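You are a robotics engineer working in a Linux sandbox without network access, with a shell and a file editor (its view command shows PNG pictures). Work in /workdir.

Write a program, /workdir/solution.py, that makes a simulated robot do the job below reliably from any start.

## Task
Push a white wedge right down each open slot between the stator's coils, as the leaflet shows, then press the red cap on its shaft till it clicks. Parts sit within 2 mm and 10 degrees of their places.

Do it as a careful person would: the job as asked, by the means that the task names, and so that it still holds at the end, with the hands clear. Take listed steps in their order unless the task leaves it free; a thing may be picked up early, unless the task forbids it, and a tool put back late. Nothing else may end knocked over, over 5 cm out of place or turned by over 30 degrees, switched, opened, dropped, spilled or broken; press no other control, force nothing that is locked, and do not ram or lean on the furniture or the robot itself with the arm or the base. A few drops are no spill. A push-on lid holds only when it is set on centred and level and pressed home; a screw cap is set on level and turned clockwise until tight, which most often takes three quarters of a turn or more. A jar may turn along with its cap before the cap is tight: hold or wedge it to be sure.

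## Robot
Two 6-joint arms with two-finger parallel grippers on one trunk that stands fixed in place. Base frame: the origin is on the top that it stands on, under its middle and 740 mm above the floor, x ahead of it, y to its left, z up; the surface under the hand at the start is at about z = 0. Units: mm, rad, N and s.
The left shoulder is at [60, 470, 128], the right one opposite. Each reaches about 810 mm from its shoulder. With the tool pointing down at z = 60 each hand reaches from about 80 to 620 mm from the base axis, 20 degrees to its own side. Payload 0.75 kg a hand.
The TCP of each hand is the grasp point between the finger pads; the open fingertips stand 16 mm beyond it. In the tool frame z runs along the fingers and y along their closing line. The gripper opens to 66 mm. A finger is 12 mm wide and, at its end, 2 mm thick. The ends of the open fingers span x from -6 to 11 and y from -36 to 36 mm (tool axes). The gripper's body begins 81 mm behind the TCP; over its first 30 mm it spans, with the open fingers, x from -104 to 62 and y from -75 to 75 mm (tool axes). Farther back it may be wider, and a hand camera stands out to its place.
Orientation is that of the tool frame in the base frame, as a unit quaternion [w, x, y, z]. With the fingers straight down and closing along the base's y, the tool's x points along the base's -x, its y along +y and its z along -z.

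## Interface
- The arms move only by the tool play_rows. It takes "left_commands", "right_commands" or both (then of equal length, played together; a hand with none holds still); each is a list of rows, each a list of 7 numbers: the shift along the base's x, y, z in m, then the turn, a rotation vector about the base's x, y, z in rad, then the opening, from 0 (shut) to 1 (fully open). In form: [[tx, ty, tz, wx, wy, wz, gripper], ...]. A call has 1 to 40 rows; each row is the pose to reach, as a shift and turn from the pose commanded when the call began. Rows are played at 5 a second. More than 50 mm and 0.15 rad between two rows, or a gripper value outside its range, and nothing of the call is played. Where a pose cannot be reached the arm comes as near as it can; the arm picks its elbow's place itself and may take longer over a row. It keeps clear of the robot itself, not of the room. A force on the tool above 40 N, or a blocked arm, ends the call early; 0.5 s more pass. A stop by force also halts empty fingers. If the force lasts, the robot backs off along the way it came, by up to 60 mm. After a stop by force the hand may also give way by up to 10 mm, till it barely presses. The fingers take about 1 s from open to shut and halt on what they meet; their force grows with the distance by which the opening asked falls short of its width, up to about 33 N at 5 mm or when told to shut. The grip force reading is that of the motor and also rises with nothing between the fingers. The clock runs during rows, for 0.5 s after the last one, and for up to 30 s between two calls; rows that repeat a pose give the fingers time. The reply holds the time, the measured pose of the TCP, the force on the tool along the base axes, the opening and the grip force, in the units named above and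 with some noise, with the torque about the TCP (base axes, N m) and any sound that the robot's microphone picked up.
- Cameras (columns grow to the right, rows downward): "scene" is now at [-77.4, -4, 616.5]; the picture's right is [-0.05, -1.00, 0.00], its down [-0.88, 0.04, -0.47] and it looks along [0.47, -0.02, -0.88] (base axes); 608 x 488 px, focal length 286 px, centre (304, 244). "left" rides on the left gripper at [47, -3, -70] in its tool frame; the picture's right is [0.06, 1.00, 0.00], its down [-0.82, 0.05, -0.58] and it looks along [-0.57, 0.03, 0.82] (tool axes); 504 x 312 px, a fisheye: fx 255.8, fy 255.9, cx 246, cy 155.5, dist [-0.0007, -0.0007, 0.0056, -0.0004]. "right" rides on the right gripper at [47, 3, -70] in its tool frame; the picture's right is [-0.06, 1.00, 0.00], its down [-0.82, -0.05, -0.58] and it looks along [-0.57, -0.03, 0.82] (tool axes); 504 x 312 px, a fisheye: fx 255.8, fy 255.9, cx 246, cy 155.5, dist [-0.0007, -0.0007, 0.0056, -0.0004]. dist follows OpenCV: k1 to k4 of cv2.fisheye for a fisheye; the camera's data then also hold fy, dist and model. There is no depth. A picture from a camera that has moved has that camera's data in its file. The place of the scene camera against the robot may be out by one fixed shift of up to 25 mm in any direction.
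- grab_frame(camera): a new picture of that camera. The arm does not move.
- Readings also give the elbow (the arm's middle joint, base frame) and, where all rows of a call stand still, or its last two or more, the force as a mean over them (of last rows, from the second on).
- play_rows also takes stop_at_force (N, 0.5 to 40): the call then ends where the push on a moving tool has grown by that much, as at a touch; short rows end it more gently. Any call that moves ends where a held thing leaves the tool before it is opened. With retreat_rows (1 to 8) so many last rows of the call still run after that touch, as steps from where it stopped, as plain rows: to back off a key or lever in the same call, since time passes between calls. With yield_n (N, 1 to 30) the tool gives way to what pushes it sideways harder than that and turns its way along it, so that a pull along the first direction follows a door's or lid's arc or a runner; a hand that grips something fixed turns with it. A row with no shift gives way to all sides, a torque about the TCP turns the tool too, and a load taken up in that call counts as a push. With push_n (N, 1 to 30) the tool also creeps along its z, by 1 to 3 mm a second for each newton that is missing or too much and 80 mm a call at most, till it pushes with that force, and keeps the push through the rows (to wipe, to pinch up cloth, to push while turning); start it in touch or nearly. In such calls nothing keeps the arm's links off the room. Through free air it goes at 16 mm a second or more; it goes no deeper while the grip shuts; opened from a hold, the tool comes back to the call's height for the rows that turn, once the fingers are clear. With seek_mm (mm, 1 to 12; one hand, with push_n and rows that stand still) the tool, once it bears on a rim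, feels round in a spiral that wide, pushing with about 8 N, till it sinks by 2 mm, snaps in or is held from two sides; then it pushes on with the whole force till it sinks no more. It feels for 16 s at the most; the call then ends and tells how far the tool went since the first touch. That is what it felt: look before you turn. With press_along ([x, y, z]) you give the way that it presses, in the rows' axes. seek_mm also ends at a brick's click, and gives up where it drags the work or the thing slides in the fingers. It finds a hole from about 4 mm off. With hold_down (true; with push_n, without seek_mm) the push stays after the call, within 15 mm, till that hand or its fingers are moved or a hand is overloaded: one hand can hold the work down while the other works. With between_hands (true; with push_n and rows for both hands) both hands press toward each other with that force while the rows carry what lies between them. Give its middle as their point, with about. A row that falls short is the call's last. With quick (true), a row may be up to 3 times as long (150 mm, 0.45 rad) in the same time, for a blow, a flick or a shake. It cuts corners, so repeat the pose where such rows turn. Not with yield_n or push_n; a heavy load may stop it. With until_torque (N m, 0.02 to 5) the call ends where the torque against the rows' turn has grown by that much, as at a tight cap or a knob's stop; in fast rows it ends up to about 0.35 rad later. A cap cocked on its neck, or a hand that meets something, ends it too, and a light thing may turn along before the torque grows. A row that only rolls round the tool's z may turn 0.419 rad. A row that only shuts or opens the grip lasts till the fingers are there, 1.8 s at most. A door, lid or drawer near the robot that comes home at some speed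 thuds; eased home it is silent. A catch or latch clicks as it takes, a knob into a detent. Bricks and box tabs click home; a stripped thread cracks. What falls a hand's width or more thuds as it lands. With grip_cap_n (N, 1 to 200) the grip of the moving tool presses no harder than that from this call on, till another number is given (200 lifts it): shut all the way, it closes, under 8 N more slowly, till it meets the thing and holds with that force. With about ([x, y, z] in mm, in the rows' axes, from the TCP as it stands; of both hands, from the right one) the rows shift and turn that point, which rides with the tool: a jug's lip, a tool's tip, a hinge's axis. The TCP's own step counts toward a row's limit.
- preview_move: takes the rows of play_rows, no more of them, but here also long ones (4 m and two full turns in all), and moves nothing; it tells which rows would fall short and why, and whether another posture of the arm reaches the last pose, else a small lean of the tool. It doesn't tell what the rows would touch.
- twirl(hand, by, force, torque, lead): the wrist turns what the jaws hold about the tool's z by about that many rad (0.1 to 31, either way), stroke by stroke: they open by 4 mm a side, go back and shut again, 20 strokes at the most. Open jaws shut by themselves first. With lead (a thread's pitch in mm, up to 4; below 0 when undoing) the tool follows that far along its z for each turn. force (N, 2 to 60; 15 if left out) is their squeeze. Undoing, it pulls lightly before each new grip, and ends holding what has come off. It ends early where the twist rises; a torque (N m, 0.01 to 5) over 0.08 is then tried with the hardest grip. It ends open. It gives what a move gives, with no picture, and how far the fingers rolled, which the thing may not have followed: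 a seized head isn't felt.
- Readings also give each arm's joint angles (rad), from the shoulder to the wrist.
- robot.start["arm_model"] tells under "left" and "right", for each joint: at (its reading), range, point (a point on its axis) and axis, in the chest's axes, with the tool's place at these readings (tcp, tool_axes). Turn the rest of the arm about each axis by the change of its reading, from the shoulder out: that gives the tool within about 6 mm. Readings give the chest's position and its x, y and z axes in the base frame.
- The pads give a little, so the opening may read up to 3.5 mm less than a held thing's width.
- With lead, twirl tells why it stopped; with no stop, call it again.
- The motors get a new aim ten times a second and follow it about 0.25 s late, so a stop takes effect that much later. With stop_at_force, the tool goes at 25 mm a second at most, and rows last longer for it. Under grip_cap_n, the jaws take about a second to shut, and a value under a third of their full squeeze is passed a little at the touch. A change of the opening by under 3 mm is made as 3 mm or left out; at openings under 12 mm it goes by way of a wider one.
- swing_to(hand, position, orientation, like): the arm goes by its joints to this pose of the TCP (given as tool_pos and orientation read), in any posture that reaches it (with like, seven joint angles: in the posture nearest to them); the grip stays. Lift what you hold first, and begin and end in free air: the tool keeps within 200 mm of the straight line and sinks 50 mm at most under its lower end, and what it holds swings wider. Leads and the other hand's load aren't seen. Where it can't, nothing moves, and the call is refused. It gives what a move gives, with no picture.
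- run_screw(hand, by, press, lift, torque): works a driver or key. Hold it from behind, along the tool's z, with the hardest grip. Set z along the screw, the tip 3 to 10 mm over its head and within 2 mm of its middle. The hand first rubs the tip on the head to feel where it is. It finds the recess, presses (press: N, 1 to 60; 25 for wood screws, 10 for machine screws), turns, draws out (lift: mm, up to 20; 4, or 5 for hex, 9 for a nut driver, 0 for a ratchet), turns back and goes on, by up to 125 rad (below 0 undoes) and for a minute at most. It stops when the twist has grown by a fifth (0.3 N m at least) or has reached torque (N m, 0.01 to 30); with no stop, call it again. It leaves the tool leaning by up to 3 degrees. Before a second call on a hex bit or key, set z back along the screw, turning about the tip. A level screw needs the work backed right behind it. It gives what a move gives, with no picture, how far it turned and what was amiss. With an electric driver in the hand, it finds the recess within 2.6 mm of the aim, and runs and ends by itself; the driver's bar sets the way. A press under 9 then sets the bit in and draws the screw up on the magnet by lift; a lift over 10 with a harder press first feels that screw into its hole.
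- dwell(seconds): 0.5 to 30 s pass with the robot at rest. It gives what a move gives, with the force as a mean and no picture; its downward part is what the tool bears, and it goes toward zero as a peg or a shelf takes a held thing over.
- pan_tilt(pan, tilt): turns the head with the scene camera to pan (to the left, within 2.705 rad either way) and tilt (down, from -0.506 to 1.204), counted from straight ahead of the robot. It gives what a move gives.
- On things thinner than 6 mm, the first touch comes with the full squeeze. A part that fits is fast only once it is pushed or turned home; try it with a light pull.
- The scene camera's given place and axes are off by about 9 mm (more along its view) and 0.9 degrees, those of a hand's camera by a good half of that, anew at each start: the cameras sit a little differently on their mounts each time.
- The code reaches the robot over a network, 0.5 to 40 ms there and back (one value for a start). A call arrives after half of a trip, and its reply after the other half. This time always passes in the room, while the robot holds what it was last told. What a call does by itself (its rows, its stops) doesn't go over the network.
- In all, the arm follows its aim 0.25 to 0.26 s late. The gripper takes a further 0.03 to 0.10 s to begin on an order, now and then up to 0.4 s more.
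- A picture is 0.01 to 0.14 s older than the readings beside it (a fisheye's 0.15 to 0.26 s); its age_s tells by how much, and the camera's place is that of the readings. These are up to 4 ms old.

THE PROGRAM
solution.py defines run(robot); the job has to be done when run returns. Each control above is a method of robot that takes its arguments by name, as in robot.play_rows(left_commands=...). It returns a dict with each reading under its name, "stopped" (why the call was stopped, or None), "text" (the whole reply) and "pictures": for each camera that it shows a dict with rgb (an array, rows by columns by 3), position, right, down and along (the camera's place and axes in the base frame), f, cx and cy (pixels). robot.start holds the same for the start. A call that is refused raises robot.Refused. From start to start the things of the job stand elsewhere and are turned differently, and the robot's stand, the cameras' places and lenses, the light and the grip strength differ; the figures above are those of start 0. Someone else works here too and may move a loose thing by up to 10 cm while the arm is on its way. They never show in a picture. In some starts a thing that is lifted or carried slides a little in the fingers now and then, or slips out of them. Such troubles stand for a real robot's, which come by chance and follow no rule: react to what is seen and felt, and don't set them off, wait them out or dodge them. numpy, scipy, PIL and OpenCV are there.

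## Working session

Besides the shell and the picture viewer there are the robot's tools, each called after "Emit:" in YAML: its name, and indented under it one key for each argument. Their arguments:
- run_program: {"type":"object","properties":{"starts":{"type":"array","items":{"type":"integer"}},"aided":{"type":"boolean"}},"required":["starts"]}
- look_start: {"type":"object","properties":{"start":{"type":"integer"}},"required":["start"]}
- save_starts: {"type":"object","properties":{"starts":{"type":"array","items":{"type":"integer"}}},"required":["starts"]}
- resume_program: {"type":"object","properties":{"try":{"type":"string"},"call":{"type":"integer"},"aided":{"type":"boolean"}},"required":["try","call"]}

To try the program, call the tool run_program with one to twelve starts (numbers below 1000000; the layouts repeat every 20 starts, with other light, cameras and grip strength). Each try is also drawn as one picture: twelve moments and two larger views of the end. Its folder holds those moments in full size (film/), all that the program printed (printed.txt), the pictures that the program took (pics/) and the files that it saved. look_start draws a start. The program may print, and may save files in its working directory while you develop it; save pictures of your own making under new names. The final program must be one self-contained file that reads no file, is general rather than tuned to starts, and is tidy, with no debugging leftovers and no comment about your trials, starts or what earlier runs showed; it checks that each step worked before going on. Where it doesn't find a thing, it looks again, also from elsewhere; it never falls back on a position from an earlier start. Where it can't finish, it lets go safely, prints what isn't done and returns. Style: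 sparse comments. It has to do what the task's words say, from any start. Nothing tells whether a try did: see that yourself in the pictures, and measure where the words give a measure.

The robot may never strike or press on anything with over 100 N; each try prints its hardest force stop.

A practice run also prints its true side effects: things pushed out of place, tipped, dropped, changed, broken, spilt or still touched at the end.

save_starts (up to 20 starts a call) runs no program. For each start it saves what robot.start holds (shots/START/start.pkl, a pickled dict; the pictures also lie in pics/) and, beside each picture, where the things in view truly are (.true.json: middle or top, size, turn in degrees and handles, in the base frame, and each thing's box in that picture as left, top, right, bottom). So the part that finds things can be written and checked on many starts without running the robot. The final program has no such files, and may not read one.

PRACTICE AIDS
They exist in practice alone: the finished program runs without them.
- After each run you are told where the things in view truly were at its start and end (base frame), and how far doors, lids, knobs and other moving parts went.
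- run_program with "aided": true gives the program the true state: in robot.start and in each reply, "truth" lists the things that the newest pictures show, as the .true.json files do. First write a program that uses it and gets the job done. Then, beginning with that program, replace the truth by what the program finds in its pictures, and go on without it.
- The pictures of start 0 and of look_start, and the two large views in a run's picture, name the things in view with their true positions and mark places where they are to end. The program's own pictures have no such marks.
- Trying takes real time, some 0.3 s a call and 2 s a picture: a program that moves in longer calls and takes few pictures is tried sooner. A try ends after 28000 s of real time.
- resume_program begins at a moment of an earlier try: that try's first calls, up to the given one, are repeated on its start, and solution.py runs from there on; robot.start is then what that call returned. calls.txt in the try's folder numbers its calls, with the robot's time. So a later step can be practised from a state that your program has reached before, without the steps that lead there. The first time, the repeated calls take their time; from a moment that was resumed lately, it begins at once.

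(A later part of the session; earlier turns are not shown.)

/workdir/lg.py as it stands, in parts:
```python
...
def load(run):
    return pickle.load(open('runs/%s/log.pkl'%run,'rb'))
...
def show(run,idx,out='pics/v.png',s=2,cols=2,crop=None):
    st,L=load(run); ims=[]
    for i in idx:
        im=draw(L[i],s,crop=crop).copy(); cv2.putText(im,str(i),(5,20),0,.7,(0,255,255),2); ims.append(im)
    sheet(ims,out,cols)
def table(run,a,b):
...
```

```bash
cd /workdir && sed -n 331,800p p3.py; cat build.py; cat dev.py; cat lg.py; cat sm.py; cat t13.py
```

```text
        down.sight()
        top = down.height + WEDGE_LENGTH
        arm.relax()
        arm.let_go(15)
        return top

    def push_home(self, arm, slot, top):
        down = Descent(arm, self.stator, slot @ shift(x=1), FINGERTIPS)
        for attempt in range(5):
            arm.move(shift(z=top + 9 - down.height) @ arm.T, down.above(top + 9), pace=8)
            if arm.opening:
                arm.grip(0)
            down.sight()
            down.line_up(top - 4, top + 5, [2, 1.2], 3)
            q = arm.q
            for beyond in (6, 12, 19, 26)[:3 + attempt]:
                down.press(COIL_TOP, beyond, q)
                down.sight()
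                top = down.height
                if top < COIL_TOP + 1 or arm.force[2] > 28:
                    break
            say('  home', down.place())  #D
            if top < COIL_TOP + 1.2:
                break
        arm.rise(16)
        if top > COIL_TOP + 2.5:
            raise Stuck('a wedge does not go right down')

    def supplier(self, arms):
        """The first of these arms whose holder still has a wedge."""
        for look_again in (False, True):
            for arm in arms:
                if look_again or arm not in self.holders:
                    self.find_holder(arm)
                if self.holders[arm].stock():
                    return arm
        raise Stuck('no wedge is left in the holders')

    def wedge_slot(self, k, arms):
        slot = self.stator.slot(k)
        for _ in range(6):
            arm = self.supplier(arms)
            say('SLOT', k, arm.side)  #D
            held = self.pick_wedge(arm, slot)
            top = None if held is None else self.start_wedge(arm, slot, held)
            if top is None:
                continue
            self.push_home(arm, slot, top)
            if self.stator.whiteness(arm)[k] > WEDGED or k not in self.open_slots():
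                return
        raise Stuck('a slot stays open')

    # ------------------------------------------------------------ the cap

    def cap_grasps(self, p, failed=()):
        """Ways (arm, camera's side, lean) to take the cap at p, best first."""
        ways = []
        for arm in self.arms:
            home = bearing(arm.chain.shoulder - p)
            for turn in np.radians(np.arange(-135, 136, 15)):
                tried = sum(other is arm and abs(wrap(toward - home - turn)) < .3 for other, toward in failed)
                for lean in np.radians([0, 10, 20, 30, 40]):
                    G = pose(rz(home + turn), p) @ grasp(CAP_GRIP, lean)
                    room = min(self.stator.clearance(shift(z=z) @ G) for z in (0, 30, 60, 90))
                    far = max(arm.chain.stretch(shift(z=50) @ G) - 570, 0)
                    cost = (5 * max(18 - room, 0) + 20 * max(6 - room, 0) + 3 * far + 60 * lean + 8 * abs(turn)
                            + norm(arm.chain.shoulder - p) / 20 + 15 * tried)
                    ways.append((cost, arm, home + turn, lean))
        return [way[1:] for way in sorted(ways, key=lambda way: way[0])]

    def choose_cap_grasp(self, p, failed):
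        ways = self.cap_grasps(p, failed)
        for margin, count in ((20, 8), (8, 16), (0, 32)):
            for arm, toward, lean in ways[:count]:
                G = pose(rz(toward), p) @ grasp(CAP_GRIP, lean)
                self.use(arm)
                if arm.can_reach(at_height(G, TRAVEL_Z), G, pose(t=-margin * unit(p)) @ G):
                    say('cap grasp', arm.side, np.degrees([toward, lean]), margin, ways.index((arm, toward, lean)), self.stator.clearance(G))  #D
                    return arm, toward, lean
        raise Stuck('the cap is out of reach')

    def sight_cap(self, arm, p):
        """Where the hand's camera sees the cap near p, or None."""
        view = arm.look()
        fit = max((fit_cap(view, inv(view.cam) @ pose(t=spot)) for spot in [p, *cap_spots(view, p, 130, 1)]),
                  key=lambda f: f.share * (f.count > 15))
        note(fit=fit, tag='cap')  #D
        say('cap', (view.cam @ fit.T)[:3, 3], fit.count, fit.share)  #D
        return (view.cam @ fit.T)[:3, 3] if fit.share > .5 and fit.count > 15 else None

    def find_cap(self):
        for scene in self.scene_views():
            for p in cap_spots(scene, [250, 0], 450, 2):
                arm, toward, _ = self.cap_grasps(p)[0]
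                self.look_down(arm, p, TRAVEL_Z, toward, self.stator.corrections.get(arm))
                p = self.sight_cap(arm, p)
                if p is not None:
                    return p * [1, 1, 0]
        raise Stuck('the cap is not to be found')

    def reach_cap(self, arm, p, hold):
        """Brings the open fingers down around the cap; returns where it stands, or None."""
        arm.opening = 40
        arm.travel(pose(t=p + [0, 0, 40]) @ hold, self.stator.corrections.get(arm))
        for step in range(6):
            seen = self.sight_cap(arm, p)
            if seen is None or norm(seen - p) > (8 if step else 25):
                return None
            p, goal = seen, pose(t=seen) @ hold
            say('  off', offset(goal, arm.T)[3:])  #D
            leeway = 1 if step < 3 and arm.command_known else 1.8
            if np.all(abs(offset(goal, arm.T)[3:]) < np.multiply([1.3, 2.5, 2], leeway)):
                return p
            if not arm.command_known:
                return None
            if step:
                arm.land(arm.joints(goal, arm.q), 0)
            else:
                arm.move(shift(z=24) @ goal, goal, pace=9)
        return None

    def cap_in_hand(self, arm, view, held, swing):
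        """The cap's pose in the tool frame: it may have slid, and swung about the fingertips."""
        shape = CAP * [1, min((arm.gap + 1.3) / (2 * CAP_R), 1), 1] - [0, 0, CAP_GRIP]
        guess = inv(arm.mount) @ held @ shift(z=CAP_GRIP)
        fit = fit_cap(view, guess, (14, 8, 4, 2, 2), (.01, swing, .001, 1, 1, 1.5), shape)
        if fit.share < .55:
            fit = max(fit, fit_cap(view, guess, (24, 14, 8, 4, 2, 2), (.05, .2, .001, 3, 1, 4), shape),
                      key=lambda f: f.share)
        note(fit2=fit)  #D
        say('cap held', held[:3, 3], offset(guess, fit.T) * [57, 57, 57, 1, 1, 1], fit.count, fit.share, arm.gap)  #D
        return arm.mount @ fit.T @ shift(z=-CAP_GRIP) if fit.share > .35 else held

    def pick_cap(self):
        failed = []
        for _ in range(8):
            p = self.find_cap()
            arm, toward, lean = self.choose_cap_grasp(p, failed[1:])
            failed.append((arm, toward))
            p = self.reach_cap(arm, p, pose(rz(toward)) @ grasp(CAP_GRIP, lean))
            if p is None:
                continue
            arm.take_hold(force=3)
            held = inv(arm.T) @ pose(rz(toward), p)
            held[1, 3] = 0
            if arm.gap > 12:
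                arm.rise(25)
            if arm.gap > 12:
                return arm, held
            say('cap gap', arm.gap)  #D
            arm.let_go(40)
        raise Stuck('the cap cannot be picked up')

    def shaft(self, arm):
        centre = self.stator.T[:3, 3]
        return pose(rz(bearing(arm.chain.shoulder - centre)), centre + [0, 0, SHAFT_TOP])

    def start_cap(self, arm, held):
        """Slides the held cap down the shaft and lets go; False if it fell on the way."""
        down = Descent(arm, self.stator, self.shaft(arm), held)
        arm.travel(down.above(22), self.stator.corrections.get(arm))
        for _ in range(7):
            if arm.gap < 12:
                arm.let_go(40)
                return self.stator.capped(arm)
            down.held = self.cap_in_hand(arm, down.sight(), down.held, swing=.008)
            down.line_up(-1, 7, .55)
            say('  miss', down.miss(-1))  #D
            q = arm.q
            for aim, enough in ((-6, -3), (4 - CAP_BORE_DEPTH, -6.5)):
                down.press(aim, 0, q)
                down.held = self.cap_in_hand(arm, down.sight(), down.held, swing=.1)
                say('  in', down.place(), np.degrees(down.tilt))  #D
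                if down.height > enough or down.tilt > .16:
                    break
            else:
                arm.relax()
                arm.let_go(36)
                return True
            say('  MISS', down.place())  #D
            arm.rise(16 - down.height)
        raise Stuck('the cap does not go onto the shaft')

    def click_cap(self, arm):
        down = Descent(arm, self.stator, self.shaft(arm), FINGERTIPS)
        home = CAP_HEIGHT - CAP_BORE_DEPTH
        for attempt in range(5):
            arm.move(shift(z=CAP_HEIGHT + 8 - down.height) @ arm.T, down.above(CAP_HEIGHT + 8), pace=10)
            arm.grip(0)
            down.sight()
            down.line_up(home, CAP_HEIGHT + 2, 1.5, 3)
            q = arm.q
            for beyond in (10, 18, 26, 33, 40):
                down.press(home, beyond, q)
                cocked = down.height > home + 5 and beyond > 9 * attempt
                if arm.clicked or cocked or not arm.command_known:
                    break
            down.sight()
            say('cap top', down.place(), arm.clicked)  #D
            if arm.clicked and down.height < home + 3:
                arm.rise(25)
                return
        raise Stuck('the cap does not click')

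    def put_cap_on(self):
        for _ in range(3):
            arm, held = self.pick_cap()
            arm.clicked = False
            if self.start_cap(arm, held):
                self.click_cap(arm)
                return
        raise Stuck('the cap keeps slipping')

    # ------------------------------------------------------------ the whole

    def work(self):
        self.find_stator()
        slots = self.open_slots()
        for _ in range(3):
            if not slots:
                break
            arms = self.nearest_arms(self.stator.slot(slots[0])[:3, 3] - self.stator.T[:3, 3])
            slots = slots[:LIMIT]  #D
            for i, k in enumerate(slots):
                self.undone = '%d wedge(s) and the cap' % (len(slots) - i)
                self.wedge_slot(k, arms)
            if LIMIT < 11: slots = []; break  #D
            slots = self.open_slots()
        if slots:
            raise Stuck('slots stay open')
        self.undone = 'the cap'
        self.put_cap_on()

    def clear_hands(self):
        for arm in sorted(self.arms, key=lambda arm: abs(arm.T[1, 3])):
            for step in [arm.put_back] * bool(arm.taken_at) + [arm.park]:
                try:
                    step()
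                except (Stuck, self.robot.Refused) as why:
                    print('The %s hand is not clear: %s.' % (arm.side, why))


def run(robot):
    job = Job(robot)
    try:
        job.work()
        print('Every slot holds a wedge and the cap has clicked.')
    except (Stuck, robot.Refused) as why:
        print('Not done: %s; %s.' % (job.undone, why))
    finally:
        job.clear_hands()
import sys,re
src=''.join(open(f).read() for f in ('p1.py','p2.py','p3.py'))
if sys.argv[1]=='final': src=re.sub(r'(?m)^.*#D\n','',src)
else: src+=open('dev.py').read()+'\n'.join(sys.argv[2:])+'\n'
open('solution.py','w').write(src)
open('sol.py','w').write(''.join(open(f).read() for f in ('p1.py','p2.py','p3.py','dev.py')))


import pickle, sys, time
np.set_printoptions(suppress=True, precision=2, linewidth=170, legacy='1.25')
LOG = [{}]
TRACE = []
def note(**kw): LOG[-1].update({k: dict(vars(v)) if isinstance(v, Fit) else v for k, v in kw.items()})
def say(*a): TRACE.append('%d ' % (len(LOG) - 1) + ' '.join(('%.2f' % x) if isinstance(x, float) else str(x) for x in a))
class Spy:
    def __init__(s, robot): s.robot, s.start, s.Refused = robot, robot.start, robot.Refused
    def __getattr__(s, name):
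        def call(**kw):
            f = sys._getframe(1); who = []
            while f and len(who) < 5: who.append(f.f_code.co_name); f = f.f_back
            try: r = getattr(s.robot, name)(**kw)
            except s.Refused as e:
                LOG.append(dict(call=name, kw=kw, who=who, refused=str(e))); say('REFUSED', name, e); raise
            LOG.append(dict(call=name, kw=kw, r=r, who=who, t=time.time()))
            odd = [l for l in r.get('text', '').split('\n') if not l.startswith(('left_', 'right_', 'left joints', 'right joints', 'every row', 'chest', 'head', 'time_s', 'stops so far'))]
            if odd and name != 'grab_frame': say('!!', who[1:3], str(odd)[:200])
            return r
        return call
real_run = run
def run(robot):
    try: real_run(Spy(robot))
    finally:
        pickle.dump((robot.start, LOG), open('log.pkl', 'wb')); open('trace.txt', 'w').write('\n'.join(TRACE) + '\n')

def stress(arm, down):
    rng = np.random.default_rng(len(LOG))
    for b in STRESS:
        arm.move(down.above(14), pace=8)
        arm.regain_command()
        arm.move(shift(*rng.uniform(-1, 1, 2)) @ down.above(11), pace=8)
        down.press(COIL_TOP, b)
        arm.play([arm.command] * 25)
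        say('stress', b, down.place(), arm.force.round(0))
STRESS = ()
import pickle, numpy as np, cv2
from sol import *
def load(run):
    return pickle.load(open('runs/%s/log.pkl'%run,'rb'))
def view_of(e):
    side=e['kw']['camera']; v=View(e['r']['pictures'][side])
    if 'cam' in e:
        v.cam=e['cam']; v.free=finger_mask(v,e['mount'],e['gap'])
    return v
def draw(e,s=2,fit=None,crop=None):
    v=view_of(e); im=cv2.resize(v.rgb.astype(np.uint8)[...,::-1].copy(),None,fx=s,fy=s,interpolation=cv2.INTER_CUBIC)
    f=fit if fit is not None else e.get('fit')
    if f is not None and not isinstance(f,dict): f=vars(f)
    if f:
        uv=v.project(f['T'],f['points'])
        for p,g,sh in zip(uv,f['good'],f['shown']):
            if sh: cv2.circle(im,tuple(np.rint((p+.5)*s-.5).astype(int).tolist()),1,(0,255,0) if g else (0,0,255),-1)
    if crop: im=im[crop[1]*s:crop[3]*s,crop[0]*s:crop[2]*s]
    return im
def sheet(ims,out,cols=2):
    h=max(i.shape[0] for i in ims); w=max(i.shape[1] for i in ims)
    rows=(len(ims)+cols-1)//cols; S=np.zeros((rows*h,cols*w,3),np.uint8)
    for k,i in enumerate(ims): S[k//cols*h:k//cols*h+i.shape[0],k%cols*w:k%cols*w+i.shape[1]]=i
    cv2.imwrite(out,S)
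def show(run,idx,out='pics/v.png',s=2,cols=2,crop=None):
    st,L=load(run); ims=[]
    for i in idx:
        im=draw(L[i],s,crop=crop).copy(); cv2.putText(im,str(i),(5,20),0,.7,(0,255,255),2); ims.append(im)
    sheet(ims,out,cols)
def table(run,a,b):
    st,L=load(run)
    for i in range(max(a,1),min(b,len(L))):
        e=L[i]; r=e.get('r')
        if r is None: print(i,e['call'],'refused'); continue
        side=e.get('side') or e['kw'].get('hand') or 'left'
        if side+'_tool_pos' in r: print(i,e['call'],e['who'][1:4],r['time_s'],side,np.array(r[side+'_tool_pos']),np.array(r[side+'_contact_force']).round(0),r[side+'_finger_gap'],r[side+'_finger_force'])
        else: print(i,e['call'],e['who'][1:4])
import sys,glob,re
import numpy as np
for d in sorted(glob.glob('runs/%s_*'%sys.argv[1]),key=lambda s:int(s.split('start')[1].split('_')[0])):
    if len(sys.argv)>2 and d.split('start')[1] not in sys.argv[2:]: continue
    try: T=open(d+'/trace.txt').read().split('\n')
    except: print(d,'no trace'); continue
    homes=[float(l.strip(' ]').split()[-1]) for l in T if ' home ' in l]
    print('==',d,'homes',np.round(homes,1).tolist())
    tops=0
    for l in T:
        w=l.split()
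        if len(w)<3: continue
        if w[1]=='tops':
            v=np.array(l.split('[')[1].strip(' ]').split(),float); print('  ',w[0],'tops',(v>.55).sum(),'min wedged',v[v>.55].min(),'max open',v[v<=.55].max(initial=0))
        elif 'snap' in l and 'stopped' not in l: pass
        elif w[1] not in ('SLOT','picked','miss','press','home','stator','holder','inhand','white','cap','off','in') or w[2] in ('grasp','gap','top'): print('  ',l[:170])
import sys,glob,re
import numpy as np
np.set_printoptions(suppress=True,precision=2,linewidth=170)
def vec(l): return np.array(l.split('[')[1].split(']')[0].split(),float)
for d in sorted(glob.glob('runs/%s_*'%sys.argv[1])):
    T=open(d+'/trace.txt').read().split('\n'); R={'left':[],'right':[]}; W=[]; B=[]
    for i,l in enumerate(T):
        w=l.split()
        if len(w)<3: continue
        if w[1]=='SLOT': k=int(w[2]); side=w[3]
        if w[1]=='picked': n0=int(w[0])
        if w[1]=='miss' and 'press -4' in T[i+1]: R[side].append([*(vec(T[i+1])[:2]-vec(l)),vec(T[i+1])[2],int(w[0])-n0]); n0=int(w[0])
        if w[1]=='home':
            B.append(T[i-1].split()[3])
            if 'white' in T[i+1]: W.append(vec(T[i+1])[k])
    print(d,'white',np.array(W),'beyond',' '.join(B))
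    for s in R:
        a=np.array(R[s]); print('   ',s,'drift',a[:,:2].mean(0),a[:,:2].std(0),'z',a[:,2].round(1),'calls',a[:,3].astype(int))
```

```bash
cd /workdir && ls runs | tail -20; python3 sm.py 022; python3 t13.py 022; grep -n "press" runs/022_start22/trace.txt | head -40
```

```text
020_start1
020_start15
020_start18
020_start19
020_start2
020_start8
021_start15
021_start16
021_start19
021_start2
021_start3
021_start4
021_start6
021_start7
022_start22
022_start23
022_start29
022_start31
022_start35
022_start36
== runs/022_start22 homes [6.7, 6.8, 6.8, 7.1, 6.8, 6.8, 6.8, 6.7, 6.7, 6.7, 6.7]
   10 tops 5 min wedged 1.4 max open 0.2
   64 tops 6 min wedged 1.2 max open 0.2
   140 tops 8 min wedged 1.2 max open 0.2
   277 tops 12 min wedged 0.9 max open 0.1
   415 tops 16 min wedged 1.0 max open 0.0
   420 tops 16 min wedged 1.0 max open 0.0
   426 cap grasp right [-114.59   20.  ] 20 0 21.29
   450 cap top [-0.82 -1.5   4.79] True
== runs/022_start23 homes [6.7, 6.7, 6.8, 6.7, 6.7, 6.8, 6.8, 7.0, 6.8, 6.8, 6.7]
   10 tops 5 min wedged 1.4 max open 0.1
   61 tops 6 min wedged 1.3 max open 0.2
   159 tops 9 min wedged 1.1 max open 0.1
   331 tops 15 min wedged 0.9 max open 0.0
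   361 tops 16 min wedged 0.9 max open 0.0
   367 cap grasp right [-102.16    0.  ] 20 0 42.30
   392 cap top [-1.47 -0.14  4.27] True
== runs/022_start29 homes [7.2, 7.1, 7.1, 7.0, 7.0, 7.1, 7.0, 6.8, 6.9, 6.9, 6.9]
   10 tops 5 min wedged 1.5 max open 0.1
   41 tops 6 min wedged 1.3 max open 0.3
   71 tops 7 min wedged 1.4 max open 0.3
   101 tops 8 min wedged 1.0 max open 0.3
   132 tops 9 min wedged 1.0 max open 0.3
   222 !! ['press', 'push_home'] ['stopped in row 4 (left hand): the force on the tool passed its limit at 40 N (the readings are from after the stop); the commanded pose is
   258 tops 13 min wedged 0.9 max open 0.1
   327 tops 15 min wedged 0.9 max open 0.0
   374 tops 16 min wedged 0.9 max open 0.0
   380 cap grasp left [74.19 30.  ] 20 0 12.24
   410 cap top [-1.16 -0.5   3.91] True
== runs/022_start31 homes [6.6, 6.6, 6.6, 6.8, 6.8, 6.6, 6.9, 7.0, 6.9, 7.0, 7.0]
   10 tops 5 min wedged 1.5 max open 0.1
   192   MISS [-1.1   0.23  7.26]
   205   MISS [-1.22  0.72  7.21]
   353   MISS [-0.34  1.37 -0.18]
   457 tops 16 min wedged 1.0 max open 0.0
   462 tops 16 min wedged 1.0 max open 0.0
   468 cap grasp left [113.88   0.  ] 20 0 20.57
   481   MISS [-0.88 -0.76 -1.12]
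   504 cap top [-0.19 -1.4   3.83] True
== runs/022_start35 homes [6.8, 6.8, 6.7, 6.7, 6.8, 6.8, 6.7, 7.0, 6.7, 6.8, 6.8]
   10 tops 5 min wedged 1.5 max open 0.1
   89 tops 7 min wedged 1.2 max open 0.2
   176 tops 9 min wedged 0.9 max open 0.2
   233 tops 10 min wedged 0.9 max open 0.2
   270 tops 11 min wedged 0.9 max open 0.1
   303 tops 12 min wedged 0.9 max open 0.1
   322   MISS [ 0.23 -1.5   0.1 ]
   338   MISS [ 0.08 -1.49  1.01]
   376 tops 13 min wedged 0.9 max open 0.1
   391   MISS [-0.26 -1.58  1.13]
   431   MISS [-0.43 -1.22  2.11]
   484 tops 15 min wedged 0.9 max open 0.1
   535 tops 16 min wedged 0.9 max open 0.0
   540 tops 16 min wedged 1.0 max open 0.0
   546 cap grasp left [75.75 30.  ] 20 0 13.09
   577 cap top [-1.89 -0.59  3.99] True
== runs/022_start36 homes [6.7, 6.6, 6.6, 7.3, 6.6, 6.6, 6.6, 6.6, 6.7, 6.7]
   10 tops 5 min wedged 1.5 max open 0.2
   44 tops 6 min wedged 1.5 max open 0.2
   81 tops 7 min wedged 1.5 max open 0.2
   123 tops 8 min wedged 1.5 max open 0.2
   336 !! ['grip', 'let_go'] ['stopped in row 1 (right hand): the force on the tool passed its limit at 94 N (the readings are from after the stop); the commanded pose is no
   352 tops 15 min wedged 0.6 max open 0.1
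   391   MISS [-0.56  0.63  6.06]
   399   MISS [-0.41  0.52  5.89]
   403   MISS [-0.47 -0.25  5.85]
   409   MISS [-0.38  1.05  5.83]
runs/022_start22 white [nan 1.8 nan 1.4 1.5 1.4 nan 1.5 1.4 1.7 nan] beyond 12 6 6 6 6 6 19 12 12 6 12
    left drift [0.02 0.38] [0.53 0.27] z [-4.3 -7.3 -5.6 -5.9 -7.1 -6.7] calls [24  7 24  4  8  4]
    right drift [-0.32 -0.13] [0.2  0.35] z [-1.8 -3.9 -5.4 -3.6 -3.4] calls [23 26  4 13  8]
runs/022_start23 white [nan 1.9 1.6 nan 1.5 1.5 1.6 1.4 1.4 nan 1.4] beyond 12 12 12 19 6 6 12 12 12 6 6
    left drift [-0.09  0.62] [0.41 0.23] z [-3.6 -2.5 -4.9 -4.  -5.4 -5.3] calls [22  8  6  9  7  6]
    right drift [-0.18 -0.28] [0.26 0.15] z [-5.1 -4.4 -4.5 -5.3 -5.3] calls [ 4 14  4  8  5]
runs/022_start29 white [nan nan nan nan 1.5 1.5 1.7 nan 1.5 nan 1.4] beyond 6 6 6 6 12 6 19 12 6 12 12
    left drift [-0.09  0.11] [0.14 0.21] z [-2.1 -5.9 -5.3 -3.6 -3.8] calls [ 7  4 19  4  9]
    right drift [ 0.14 -0.57] [0.37 0.3 ] z [-6.3 -6.9 -8.5 -7.2 -4.3 -6. ] calls [4 5 5 6 5 9]
runs/022_start31 white [1.7 1.7 1.6 1.5 1.4 1.6 1.7 1.6 1.6 1.4 nan] beyond 6 6 12 6 6 6 12 6 12 19 12
    left drift [-0.01  0.58] [0.31 0.33] z [-7.  -8.2 -4.9 -5.5 -5.6  8.5  8.1 -5.8] calls [14  5  7 22 17  6 13 18]
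    right drift [-0.44 -0.02] [0.32 0.21] z [-4.1 -5.1  1.3 -4.5 -2.1 -4.5] calls [16  7 40 20  4 15]
runs/022_start35 white [1.2 nan 1.5 nan nan nan nan nan 1.4 nan nan] beyond 6 6 12 6 6 12 6 6 6 6 12
    left drift [-0.23 -0.02] [0.26 0.75] z [-6.4  0.5  1.8 -5.3  1.7 -6.4  3.  -5.4 -5.2] calls [ 6  8 16 24  4 14  8 34 24]
    right drift [-0.18 -0.42] [0.34 0.42] z [-6.1 -5.6 -4.8 -7.6 -7.8 -5. ] calls [29  4 27 12 32  8]
runs/022_start36 white [nan nan nan 1.7 1.7 2.  1.7 1.4 1.7 nan] beyond 6 19 12 6 6 19 6 6 6 6
    left drift [-0.03  0.07] [0.27 0.25] z [-6.7 -2.4 -5.7 -6.  -5.2 -1.8] calls [ 8  8 15 12  7 28]
    right drift [-0.35  0.04] [0.37 0.42] z [-6.4 -6.2 -6.6 -5.8  6.4  6.   5.6  6.2] calls [ 8  7  8  7 29  8  4  6]
9:46   press -4 6 [-0.95  0.61 -4.29] [-8. 12.  6.]
10:47   press -13.00 12 [ -0.96   0.8  -12.19] [-7. 10. 15.]
11:54   press 6.30 6 [0.84 0.91 8.82] [-5.  7.  8.]
12:56   press 6.30 12 [0.5  1.29 8.99] [-9. 12. 12.]
21:81   press -4 6 [ 0.24  0.21 -7.27] [-5.  5.  6.]
22:82   press -13.50 12 [  0.2    0.44 -13.14] [-3.  6. 17.]
23:89   press 6.30 6 [-1.68  0.2   7.22] [ 2. -2. 14.]
29:124   press -4 6 [ 0.42  0.43 -5.59] [-4.  4.  5.]
30:125   press -13.30 12 [  0.66   0.49 -12.48] [-8. 13. 12.]
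31:132   press 6.30 6 [1.33 0.87 7.07] [-1.  1. 12.]
40:153   press -4 6 [ 0.22  0.33 -5.9 ] [-5.  9.  4.]
41:154   press -13.40 12 [  0.33   0.57 -12.35] [-5.  6. 17.]
42:161   press 6.30 6 [-0.81 -0.11  7.91] [-0.  0. 12.]
48:180   press -4 6 [-0.14  0.21 -7.12] [-3.  8.  7.]
49:181   press -13.10 12 [  0.15  -0.01 -12.27] [-3.  7. 19.]
50:190   press 6.30 6 [-0.93 -0.01  7.97] [-3.  7. 11.]
56:205   press -4 6 [ 0.56  0.42 -6.72] [-5.  9.  6.]
57:206   press -12.80 12 [  0.56   0.56 -11.79] [ 0. -1. 21.]
58:213   press 6.30 6 [-0.68  1.45  7.3 ] [-4.  8. 11.]
65:250   press -4 6 [-0.2  -0.71 -1.75] [-1. -0. 11.]
66:251   press -12.90 12 [ 0.03 -0.61 -9.74] [ 2.  6. 16.]
67:253   press -12.90 22 [  0.11  -0.35 -12.24] [ -7. -19.  13.]
68:260   press 6.30 6 [ 0.07 -1.16 17.12] [-0. -4. 16.]
69:262   press 6.30 12 [-0.   -1.23 10.65] [ 3.  6. 18.]
70:264   press 6.30 19 [ 0.03 -1.08  7.8 ] [ 1.  2. 20.]
81:311   press -4 6 [-0.3  -0.04 -3.9 ] [-3. -9.  7.]
82:312   press -13.90 12 [ -0.29   0.07 -13.24] [-4. -9. 14.]
83:319   press 6.30 6 [-0.36  0.67 16.58] [ 0.  4. 18.]
84:321   press 6.30 12 [-0.73 -0.17  6.97] [-3. -5. 12.]
90:336   press -4 6 [-0.63 -0.19 -5.35] [ -9. -20.   0.]
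91:337   press -12.70 12 [ -0.54  -0.25 -11.71] [ 6. 13. 23.]
92:344   press 6.30 6 [-0.08 -0.13  8.61] [-3. -5.  8.]
93:346   press 6.30 12 [-0.7  -0.21  6.99] [ -6. -16.   8.]
99:370   press -4 6 [-0.58 -0.24 -3.62] [ 3.  5. 10.]
100:371   press -14.60 12 [ -0.22  -0.31 -12.29] [-2. -5. 13.]
101:378   press 6.30 6 [0.31 0.19 7.24] [ -5. -11.   4.]
107:397   press -4 6 [-0.73 -0.2  -3.35] [ 2.  6. 12.]
108:398   press -12.90 12 [ -0.52  -0.5  -10.93] [-2. -2. 16.]
109:405   press 6.30 6 [-0.21 -0.9  16.83] [ -8. -14.  11.]
110:407   press 6.30 12 [ 0.08 -0.6   6.49] [-1. -3. 13.]
```

```bash
cd /workdir && sed -n 1,45p runs/022_start22/trace.txt | cut -c1-200; grep -l "102 N" runs/*/trace.txt; grep -h "passed its limit" runs/0[12]*/trace.txt | sed 's/(the readings.*//' | sort | uniq | cut -c1-170
```

```text
5 stator 278 0.93 [0.7692307692307693, 0.8461538461538461]
7   white [1.4 1.4 1.5 0.1 0.  0.  0.2 0.1 0.2 0.5 nan nan nan nan nan nan]
10   white [1.4 nan nan nan nan nan nan 0.6 0.2 0.1 0.1 0.  0.  0.  1.6 1.5]
10 tops [1.4 1.4 1.5 0.1 0.  0.  0.2 0.1 0.2 0.1 0.1 0.  0.  0.  1.6 1.5]
13 holder 249.57 117 0.84 {-100: True, -60: True, -20: True, 20: True, 60: True, 100: True}
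13 SLOT 3 left
21 picked -100 lean 12 [ 5.6  -0.   35.27] [-0.02  0.79  0.12  0.05  0.44 -0.05] 0.54 6.20
45   miss [-0.02 -0.08]
46   press -4 6 [-0.95  0.61 -4.29] [-8. 12.  6.]
47   press -13.00 12 [ -0.96   0.8  -12.19] [-7. 10. 15.]
54   press 6.30 6 [0.84 0.91 8.82] [-5.  7.  8.]
56   press 6.30 12 [0.5  1.29 8.99] [-9. 12. 12.]
57   home [0.74 1.12 6.74]
59   white [nan 2.  2.1 nan 0.  0.  nan nan nan nan nan nan nan nan nan nan]
61   white [1.4 1.4 1.2 1.8 0.  0.1 0.1 0.1 0.1 0.4 nan nan nan nan nan nan]
64   white [1.4 nan nan nan nan nan nan 0.7 nan 0.  0.2 0.  0.  0.  1.4 1.5]
64 tops [1.4 1.4 1.2 1.8 0.  0.1 0.1 0.1 0.1 0.  0.2 0.  0.  0.  1.4 1.5]
64 SLOT 4 left
73 picked 100 lean 0 [ 2.16 -0.   35.87] [ 0.05  0.54  0.18 -0.11  0.18  0.06] 0.71 6.20
80   miss [-0.06 -0.28]
81   press -4 6 [ 0.24  0.21 -7.27] [-5.  5.  6.]
82   press -13.50 12 [  0.2    0.44 -13.14] [-3.  6. 17.]
89   press 6.30 6 [-1.68  0.2   7.22] [ 2. -2. 14.]
90   home [-1.98  0.8   6.76]
92   white [nan nan 1.6 1.7 1.8 0.  0.1 nan nan nan nan nan nan nan nan nan]
92 SLOT 5 left
99 picked -60 lean 8 [ 4.71 -0.   35.61] [ 0.06  1.1   0.16 -0.06  0.03  0.04] 0.57 6.20
123   miss [0.41 0.36]
124   press -4 6 [ 0.42  0.43 -5.59] [-4.  4.  5.]
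125   press -13.30 12 [  0.66   0.49 -12.48] [-8. 13. 12.]
132   press 6.30 6 [1.33 0.87 7.07] [-1.  1. 12.]
133   home [0.97 0.72 6.83]
135   white [nan nan nan 1.2 1.3 nan 0.  0.2 nan nan nan nan nan nan nan nan]
137   white [1.5 1.7 1.5 1.8 1.5 1.2 0.1 0.1 0.1 0.4 nan nan nan nan nan nan]
140   white [1.4 nan nan nan nan nan nan 0.7 0.2 0.  0.2 0.  0.  0.  1.7 1.6]
140 tops [1.4 1.7 1.5 1.8 1.5 1.2 0.1 0.1 0.1 0.  0.2 0.  0.  0.  1.7 1.6]
140 SLOT 6 left
148 picked 60 lean 0 [ 1.98 -0.   35.68] [ 0.2  -0.18  0.36  0.08  0.21  0.01] 0.50 6.20
152   miss [-0.14 -0.25]
153   press -4 6 [ 0.22  0.33 -5.9 ] [-5.  9.  4.]
154   press -13.40 12 [  0.33   0.57 -12.35] [-5.  6. 17.]
161   press 6.30 6 [-0.81 -0.11  7.91] [-0.  0. 12.]
162   home [-0.57 -0.14  7.08]
164   white [nan nan nan nan 1.1 1.5 1.4 0.  0.2 nan nan nan nan nan nan nan]
164 SLOT 7 left
runs/013_start5/trace.txt
101 !! ['press', 'click_cap'] ['stopped in row 3 (left hand): the force on the tool passed its limit at 40 N 
147 !! ['move', 'travel'] ['stopped in row 2 (right hand): the force on the tool passed its limit at 52 N 
171 !! ['move', 'travel'] ['heard: pop', 'stopped in row 6 (right hand): the force on the tool passed its limit at 40 N 
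196 !! ['move', 'rise'] ['stopped in row 7 (right hand): the force on the tool passed its limit at 40 N 
197 !! ['move', 'travel'] ['stopped in row 6 (right hand): the force on the tool passed its limit at 40 N 
199 !! ['move', 'travel'] ['stopped in row 5 (right hand): the force on the tool passed its limit at 40 N 
199 !! ['move', 'travel'] ['stopped in row 6 (right hand): the force on the tool passed its limit at 40 N 
200 !! ['move', 'travel'] ['stopped in row 3 (right hand): the force on the tool passed its limit at 40 N 
202 !! ['move', 'travel'] ['heard: pop', 'stopped in row 5 (left hand): the force on the tool passed its limit at 45 N 
202 !! ['move', 'travel'] ['stopped in row 4 (right hand): the force on the tool passed its limit at 40 N 
203 !! ['move', 'travel'] ['stopped in row 5 (right hand): the force on the tool passed its limit at 40 N 
205 !! ['move', 'travel'] ['stopped in row 4 (right hand): the force on the tool passed its limit at 40 N 
206 !! ['press', 'fit_cap'] ['stopped in row 6 (right hand): the force on the tool passed its limit at 40 N 
207 !! ['move', 'rise'] ['stopped in row 8 (right hand): the force on the tool passed its limit at 40 N 
208 !! ['move', 'travel'] ['stopped in row 6 (right hand): the force on the tool passed its limit at 40 N 
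210 !! ['move', 'travel'] ['stopped in row 4 (right hand): the force on the tool passed its limit at 40 N 
211 !! ['move', 'travel'] ['stopped in row 6 (right hand): the force on the tool passed its limit at 40 N 
213 !! ['move', 'travel'] ['stopped in row 4 (right hand): the force on the tool passed its limit at 40 N 
216 !! ['move', 'travel'] ['stopped in row 5 (right hand): the force on the tool passed its limit at 40 N 
222 !! ['press', 'push_home'] ['stopped in row 4 (left hand): the force on the tool passed its limit at 40 N 
241 !! ['move', 'rise'] ['stopped in row 1 (right hand): the force on the tool passed its limit at 102 N 
336 !! ['grip', 'let_go'] ['stopped in row 1 (right hand): the force on the tool passed its limit at 94 N 
39 !! ['press', 'click_cap'] ['heard: snap', 'stopped in row 4 (right hand): the force on the tool passed its limit at 40 N 
61 !! ['move', 'travel'] ['stopped in row 2 (right hand): the force on the tool passed its limit at 44 N 
70 !! ['press', 'push_home'] ['stopped in row 6 (left hand): the force on the tool passed its limit at 40 N 
71 !! ['press', 'click_cap'] ['stopped in row 3 (right hand): the force on the tool passed its limit at 40 N 
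```

```bash
cd /workdir && awk '$1>=225 && $1<=250' runs/013_start5/trace.txt | cut -c1-200; python3 -c "
from lg import *
table('013_start5',230,244)
print()
table('022_start36',328,345)
"; awk '$1>=322 && $1<=352' runs/022_start36/trace.txt | cut -c1-200; grep -h "let_go.*passed its\|'grip'.*passed its" runs/*/trace.txt | cut -c1-150
```

```text
230   miss [-0.22  0.17]
231   press -4 6 [ 0.07 -0.42 -7.35] [ -6. -10.   2.]
232   press -12.50 12 [  0.14  -0.52 -11.62] [-3. -6. 16.]
239   press 6.30 14 [-0.96 -1.11  7.34] [ -5. -15.  13.]
240   home [-1.2  -0.68  6.7 ]
241 !! ['move', 'rise'] ['stopped in row 1 (right hand): the force on the tool passed its limit at 102 N (the readings are from after the stop); the commanded pose is now the measured one']
241 SLOT 11 right
250 holder 246.98 91 0.72 {-100: False, -60: False, -20: True, 20: True, 60: True, 100: False}
250 SLOT 11 right
230 grab_frame ['sight', 'sight', 'line_up']
231 play_rows ['press', 'start_wedge', 'wedge_slot'] 310.1 right [232.7 -38.8 139. ] [ -6. -10.   2.] 6.2 33.4
232 play_rows ['press', 'start_wedge', 'wedge_slot'] 311.9 right [232.7 -38.5 134.7] [-3. -6. 16.] 6.2 32.9
233 grab_frame ['sight', 'sight', 'start_wedge']
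234 play_rows ['relax', 'start_wedge', 'wedge_slot'] 312.6 right [232.8 -38.6 134.6] [-2. -4. -1.] 6.2 32.8
235 play_rows ['grip', 'start_wedge', 'wedge_slot'] 314.0 right [233.9 -39.3 134.7] [-4. -6. -3.] 15.3 0.1
236 play_rows ['move', 'push_home', 'wedge_slot'] 315.9 right [231.6 -39.5 156.5] [ 8. 20.  4.] 15.3 0.0
237 play_rows ['grip', 'push_home', 'wedge_slot'] 316.8 right [231.6 -39.5 156.4] [ 7. 19.  4.] 0.0 24.4
238 grab_frame ['sight', 'sight', 'push_home']
239 play_rows ['press', 'push_home', 'wedge_slot'] 319.8 right [232.  -37.9 135. ] [ -5. -15.  13.] 0.0 24.5
240 grab_frame ['sight', 'sight', 'push_home']
241 play_rows ['move', 'rise', 'push_home'] 320.4 right [237.7 -39.2 134.6] [4. 5. 2.] 0.0 0.1
242 play_rows ['move', 'travel', 'pick_wedge'] 322.1 right [235.9 -37.4 216.1] [ -6. -14.  -9.] 22.0 0.0
243 swing_to ['travel', 'pick_wedge', 'wedge_slot'] 322.9 right [235.6 -37.7 222. ] [ -5. -12.  -9.] 22.0 0.2

328 grab_frame ['sight', 'sight', 'line_up']
329 play_rows ['land', 'line_up', 'start_wedge'] 443.3 right [307.5 -92.2 153.7] [-0.  3.  6.] 6.5 23.9
330 play_rows ['land', 'line_up', 'start_wedge'] 445.2 right [308.  -92.7 154. ] [1. 2. 5.] 6.5 23.9
331 grab_frame ['sight', 'sight', 'line_up']
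332 play_rows ['press', 'start_wedge', 'wedge_slot'] 447.2 right [307.9 -91.9 139.2] [-6. -6.  6.] 6.5 23.9
333 play_rows ['press', 'start_wedge', 'wedge_slot'] 449.0 right [308.3 -91.4 131.5] [-4. -6. 15.] 6.5 24.1
334 grab_frame ['sight', 'sight', 'start_wedge']
335 play_rows ['relax', 'start_wedge', 'wedge_slot'] 449.8 right [308.3 -91.5 131.7] [-1. -1.  1.] 6.5 24.5
336 play_rows ['grip', 'let_go', 'start_wedge'] 451.0 right [312.3 -90.8 141.8] [ 1. -0.  2.] 20.8 0.1
337 play_rows ['move', 'push_home', 'wedge_slot'] 452.9 right [309.4 -90.6 161.6] [ 9. 16.  2.] 14.8 0.1
338 play_rows ['grip', 'push_home', 'wedge_slot'] 453.9 right [308.9 -90.7 161.6] [ 5.  9. -1.] 0.0 19.1
339 grab_frame ['sight', 'sight', 'push_home']
340 swing_to ['line_up', 'push_home', 'wedge_slot'] 454.8 right [308.2 -91.6 163.8] [-4. -6. -6.] 0.0 18.9
341 play_rows ['land', 'line_up', 'push_home'] 456.9 right [299.7 -94.  148.7] [0. 2. 6.] 0.0 18.9
342 grab_frame ['sight', 'sight', 'line_up']
343 play_rows ['press', 'push_home', 'wedge_slot'] 459.1 right [300.2 -93.5 132.4] [ -7. -12.   7.] 0.0 18.9
344 grab_frame ['sight', 'sight', 'push_home']
324 picked -20 lean 0 [ 3.54 -0.   35.8 ] [-0.27  0.69 -0.26  0.14  0.15  0.02] 0.58 6.50
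331   miss [0.41 0.35]
332   press -4 6 [ 0.38 -0.21 -5.85] [-6. -6.  6.]
333   press -13.50 12 [  0.32  -0.18 -13.49] [-4. -6. 15.]
336 !! ['grip', 'let_go'] ['stopped in row 1 (right hand): the force on the tool passed its limit at 94 N (the readings are from after the stop); the commanded pose is now the measured one']
343   press 6.30 6 [1.31 0.46 7.03] [ -7. -12.   7.]
344   home [1.51 0.8  6.67]
346   white [nan nan nan nan nan nan nan nan nan nan 1.2 1.4 nan 0.8 0.1 nan]
348   white [1.5 nan nan nan nan nan nan nan 1.1 1.3 1.4 1.2 1.7 0.6 0.1 1.5]
352   white [1.7 2.  1.7 1.6 1.5 1.4 1.5 1.6 nan nan nan nan nan nan nan 1.7]
352 tops [1.5 2.  1.7 1.6 1.5 1.4 1.5 1.6 1.1 1.3 1.4 1.2 1.7 0.6 0.1 1.5]
352 SLOT 13 right
336 !! ['grip', 'let_go'] ['stopped in row 1 (right hand): the force on the tool passed its limit at 94 N (the readings are from after the stop); the 
```

```bash
cd /workdir && python3 -c "
from lg import *
st,L=load('022_start36')
idx=[i for i in range(326,345) if L[i]['call']=='grab_frame']
print(idx)
show('022_start36',idx[:4])
"
```

```text
[326, 328, 331, 334, 339, 342, 344]
```

View /workdir/pics/v.png

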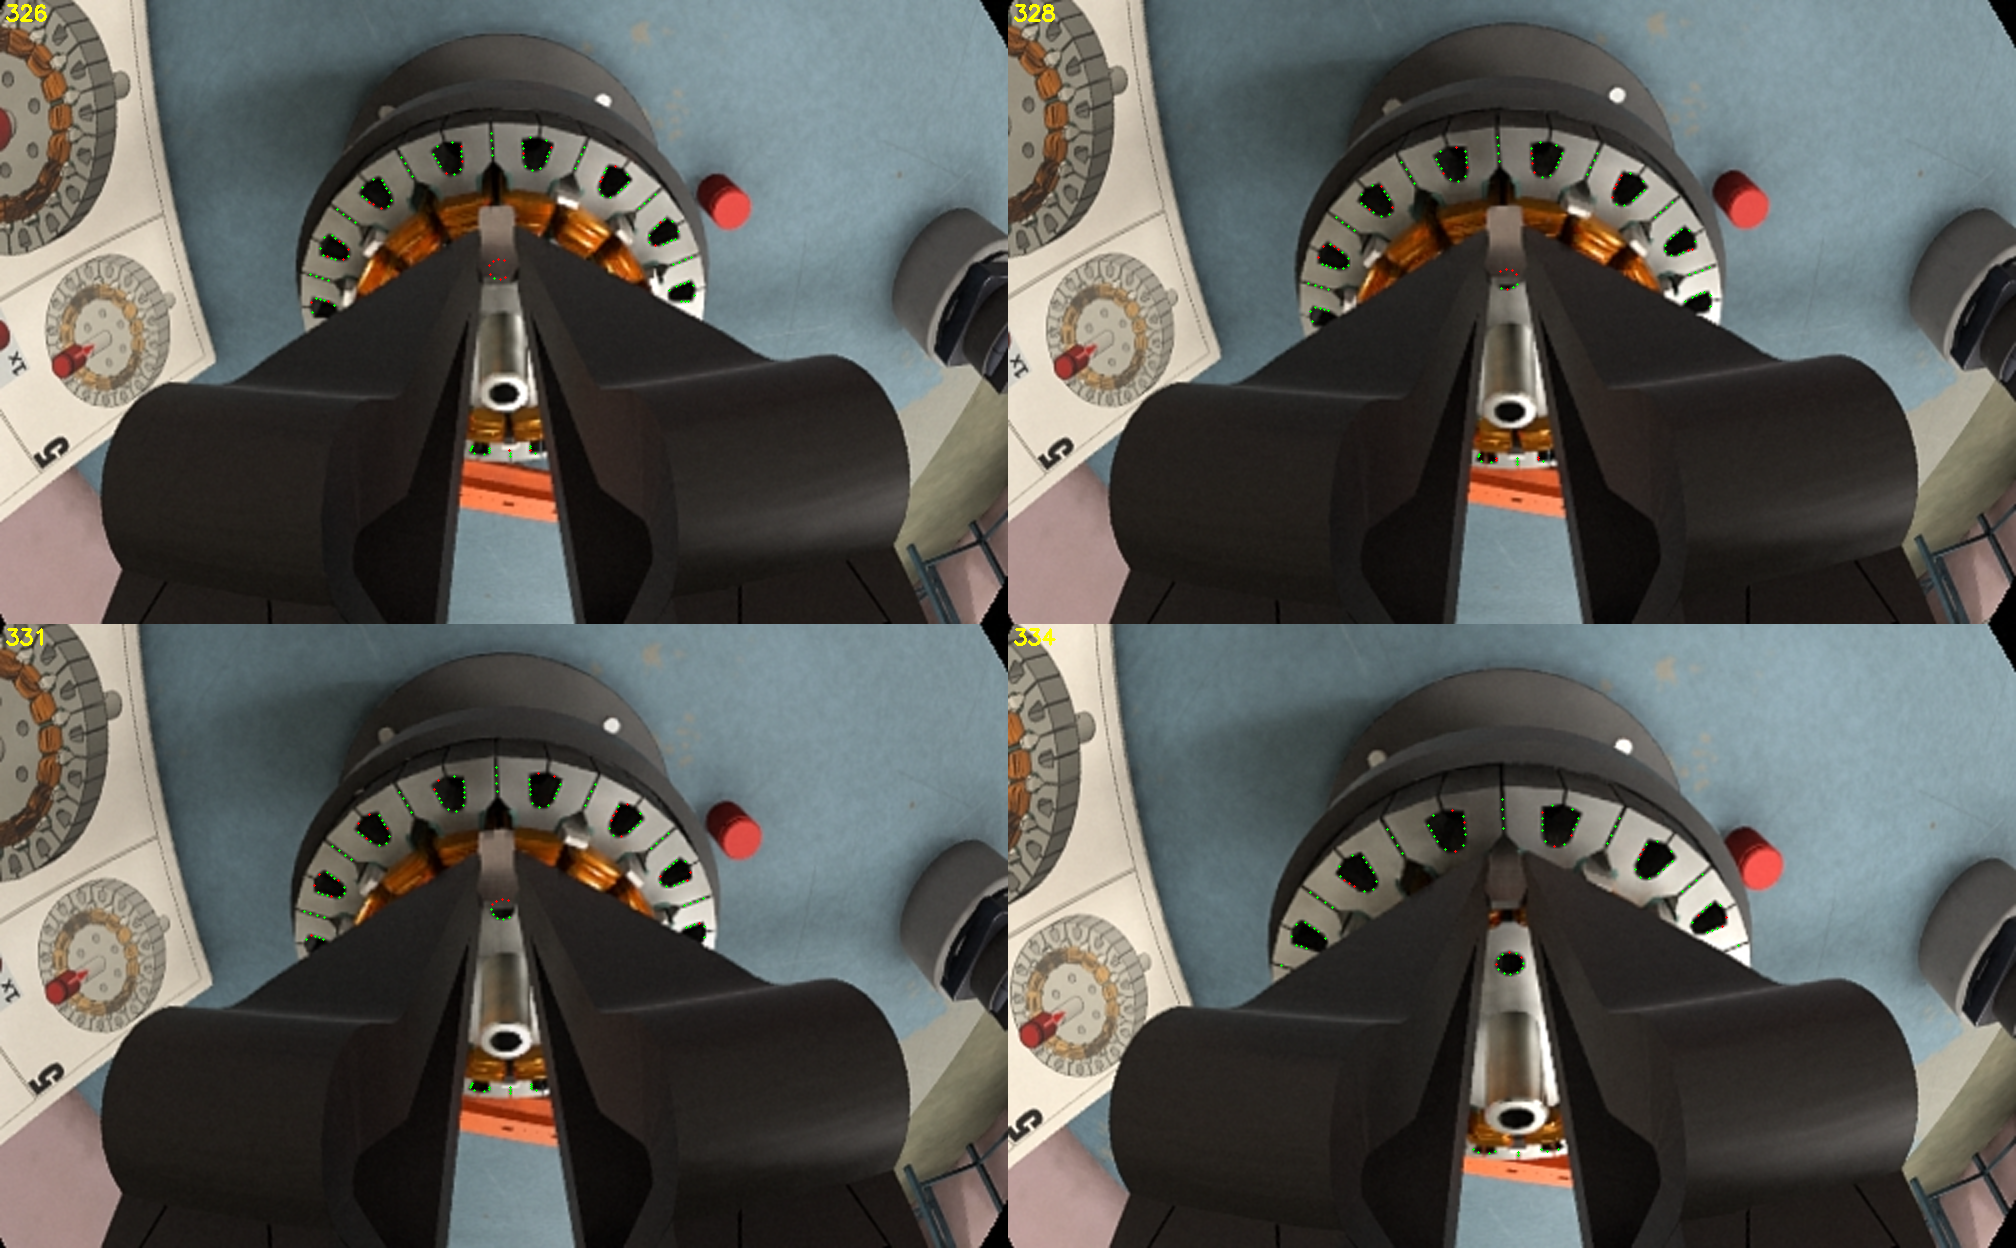

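```bash
cd /workdir && python3 -c "
from lg import *
import glob
for run in ['013_start5','019_start1','018_start2']:
    try: st,L=load(run)
    except Exception as e: print(e); continue
    print(run, st['truth'][:3] if isinstance(st['truth'],list) else st['truth'].keys())
    break
" | cut -c1-1500; ls runs | tr '\n' ' '
```

```text
013_start5 [{'name': 'hard slot wedge', 'centre': [121.0, 229.0, 22.0], 'size': [3.0, 7.0, 31.0], 'yaw': -119.0, 'tilt': 0, 'foot_top_z': [6.0, 37.0]}, {'name': 'hard slot wedge', 'centre': [156.0, 210.0, 22.0], 'size': [3.0, 7.0, 31.0], 'yaw': -119.0, 'tilt': 0, 'foot_top_z': [6.0, 37.0]}, {'name': 'hard slot wedge', 'centre': [191.0, 190.0, 22.0], 'size': [3.0, 7.0, 31.0], 'yaw': -119.0, 'tilt': 0, 'foot_top_z': [6.0, 37.0]}]
002_start1 003_start0 004_start0 004_start1 004_start5 005_start3 005_start4 005_start6 006_start0 006_start3 006_start8 007_start0 007_start3 008_start15 008_start9 009_start0 009_start3 010_start0 010_start3 011_start0 011_start3 012_start1 012_start2 012_start4 012_start9 013_start15 013_start16 013_start5 013_start6 013_start7 013_start8 014_start5 015_start5 016_start5 017_start5 018_start10 018_start11 018_start12 018_start13 018_start14 018_start5 019_start1 019_start12 019_start13 019_start17 019_start18 019_start19 019_start2 019_start9 020_start1 020_start15 020_start18 020_start19 020_start2 020_start8 021_start15 021_start16 021_start19 021_start2 021_start3 021_start4 021_start6 021_start7 022_start22 022_start23 022_start29 022_start31 022_start35 022_start36 
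```

```bash
cd /workdir && python3 -c "
from lg import *
for run in ['013_start6','018_start10']:
    st,L=load(run)
    print(run)
    print([(t['name'],t.get('centre'),t.get('size'),t.get('foot_top_z')) for t in st['truth'] if 'wedge' not in t['name'] or t['centre'][2]>50])
    for e in L[::-1]:
        tr=e.get('r',{}).get('truth')
        if tr and sum('wedge' in t['name'] and t['centre'][2]>50 for t in tr)>5:
            print([(t['centre'],t['foot_top_z'],t['tilt']) for t in tr if 'wedge' in t['name']]); break
" | cut -c1-2500; cat start0/pics/000_scene.true.json 2>/dev/null | head -c 1500
```

```text
013_start6
[('shaft cap', [174.0, 20.0, 12.0], [21.0, 21.0, 24.0], [0.0, 24.0]), ('half-wedged stator', [360.0, 0.0, 74.0], [127.0, 127.0, 128.0], [10.0, 138.0]), ('wedging leaflet', [650.0, 102.0, 133.0], [420.0, 193.0, 265.0], [0.0, 265.0])]
[([313.0, 0.0, 101.0], [85.0, 116.0], 1), ([316.0, -18.0, 101.0], [85.0, 116.0], 1), ([327.0, -34.0, 101.0], [85.0, 116.0], 2), ([360.0, -47.0, 101.0], [85.0, 116.0], 1), ([378.0, -44.0, 101.0], [85.0, 116.0], 1), ([342.0, -44.0, 101.0], [85.0, 116.0], 1), ([360.0, 0.0, 74.0], [10.0, 138.0], 0), ([333.0, 215.0, 8.0], [0.0, 16.0], 0), ([386.0, -189.0, 8.0], [0.0, 16.0], 0)]
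018_start10
[('shaft cap', [273.0, -123.0, 12.0], [21.0, 21.0, 24.0], [0.0, 24.0]), ('half-wedged stator', [360.0, 0.0, 74.0], [127.0, 127.0, 128.0], [10.0, 138.0]), ('wedging leaflet', [621.0, 3.0, 133.0], [420.0, 193.0, 265.0], [0.0, 265.0])]
```

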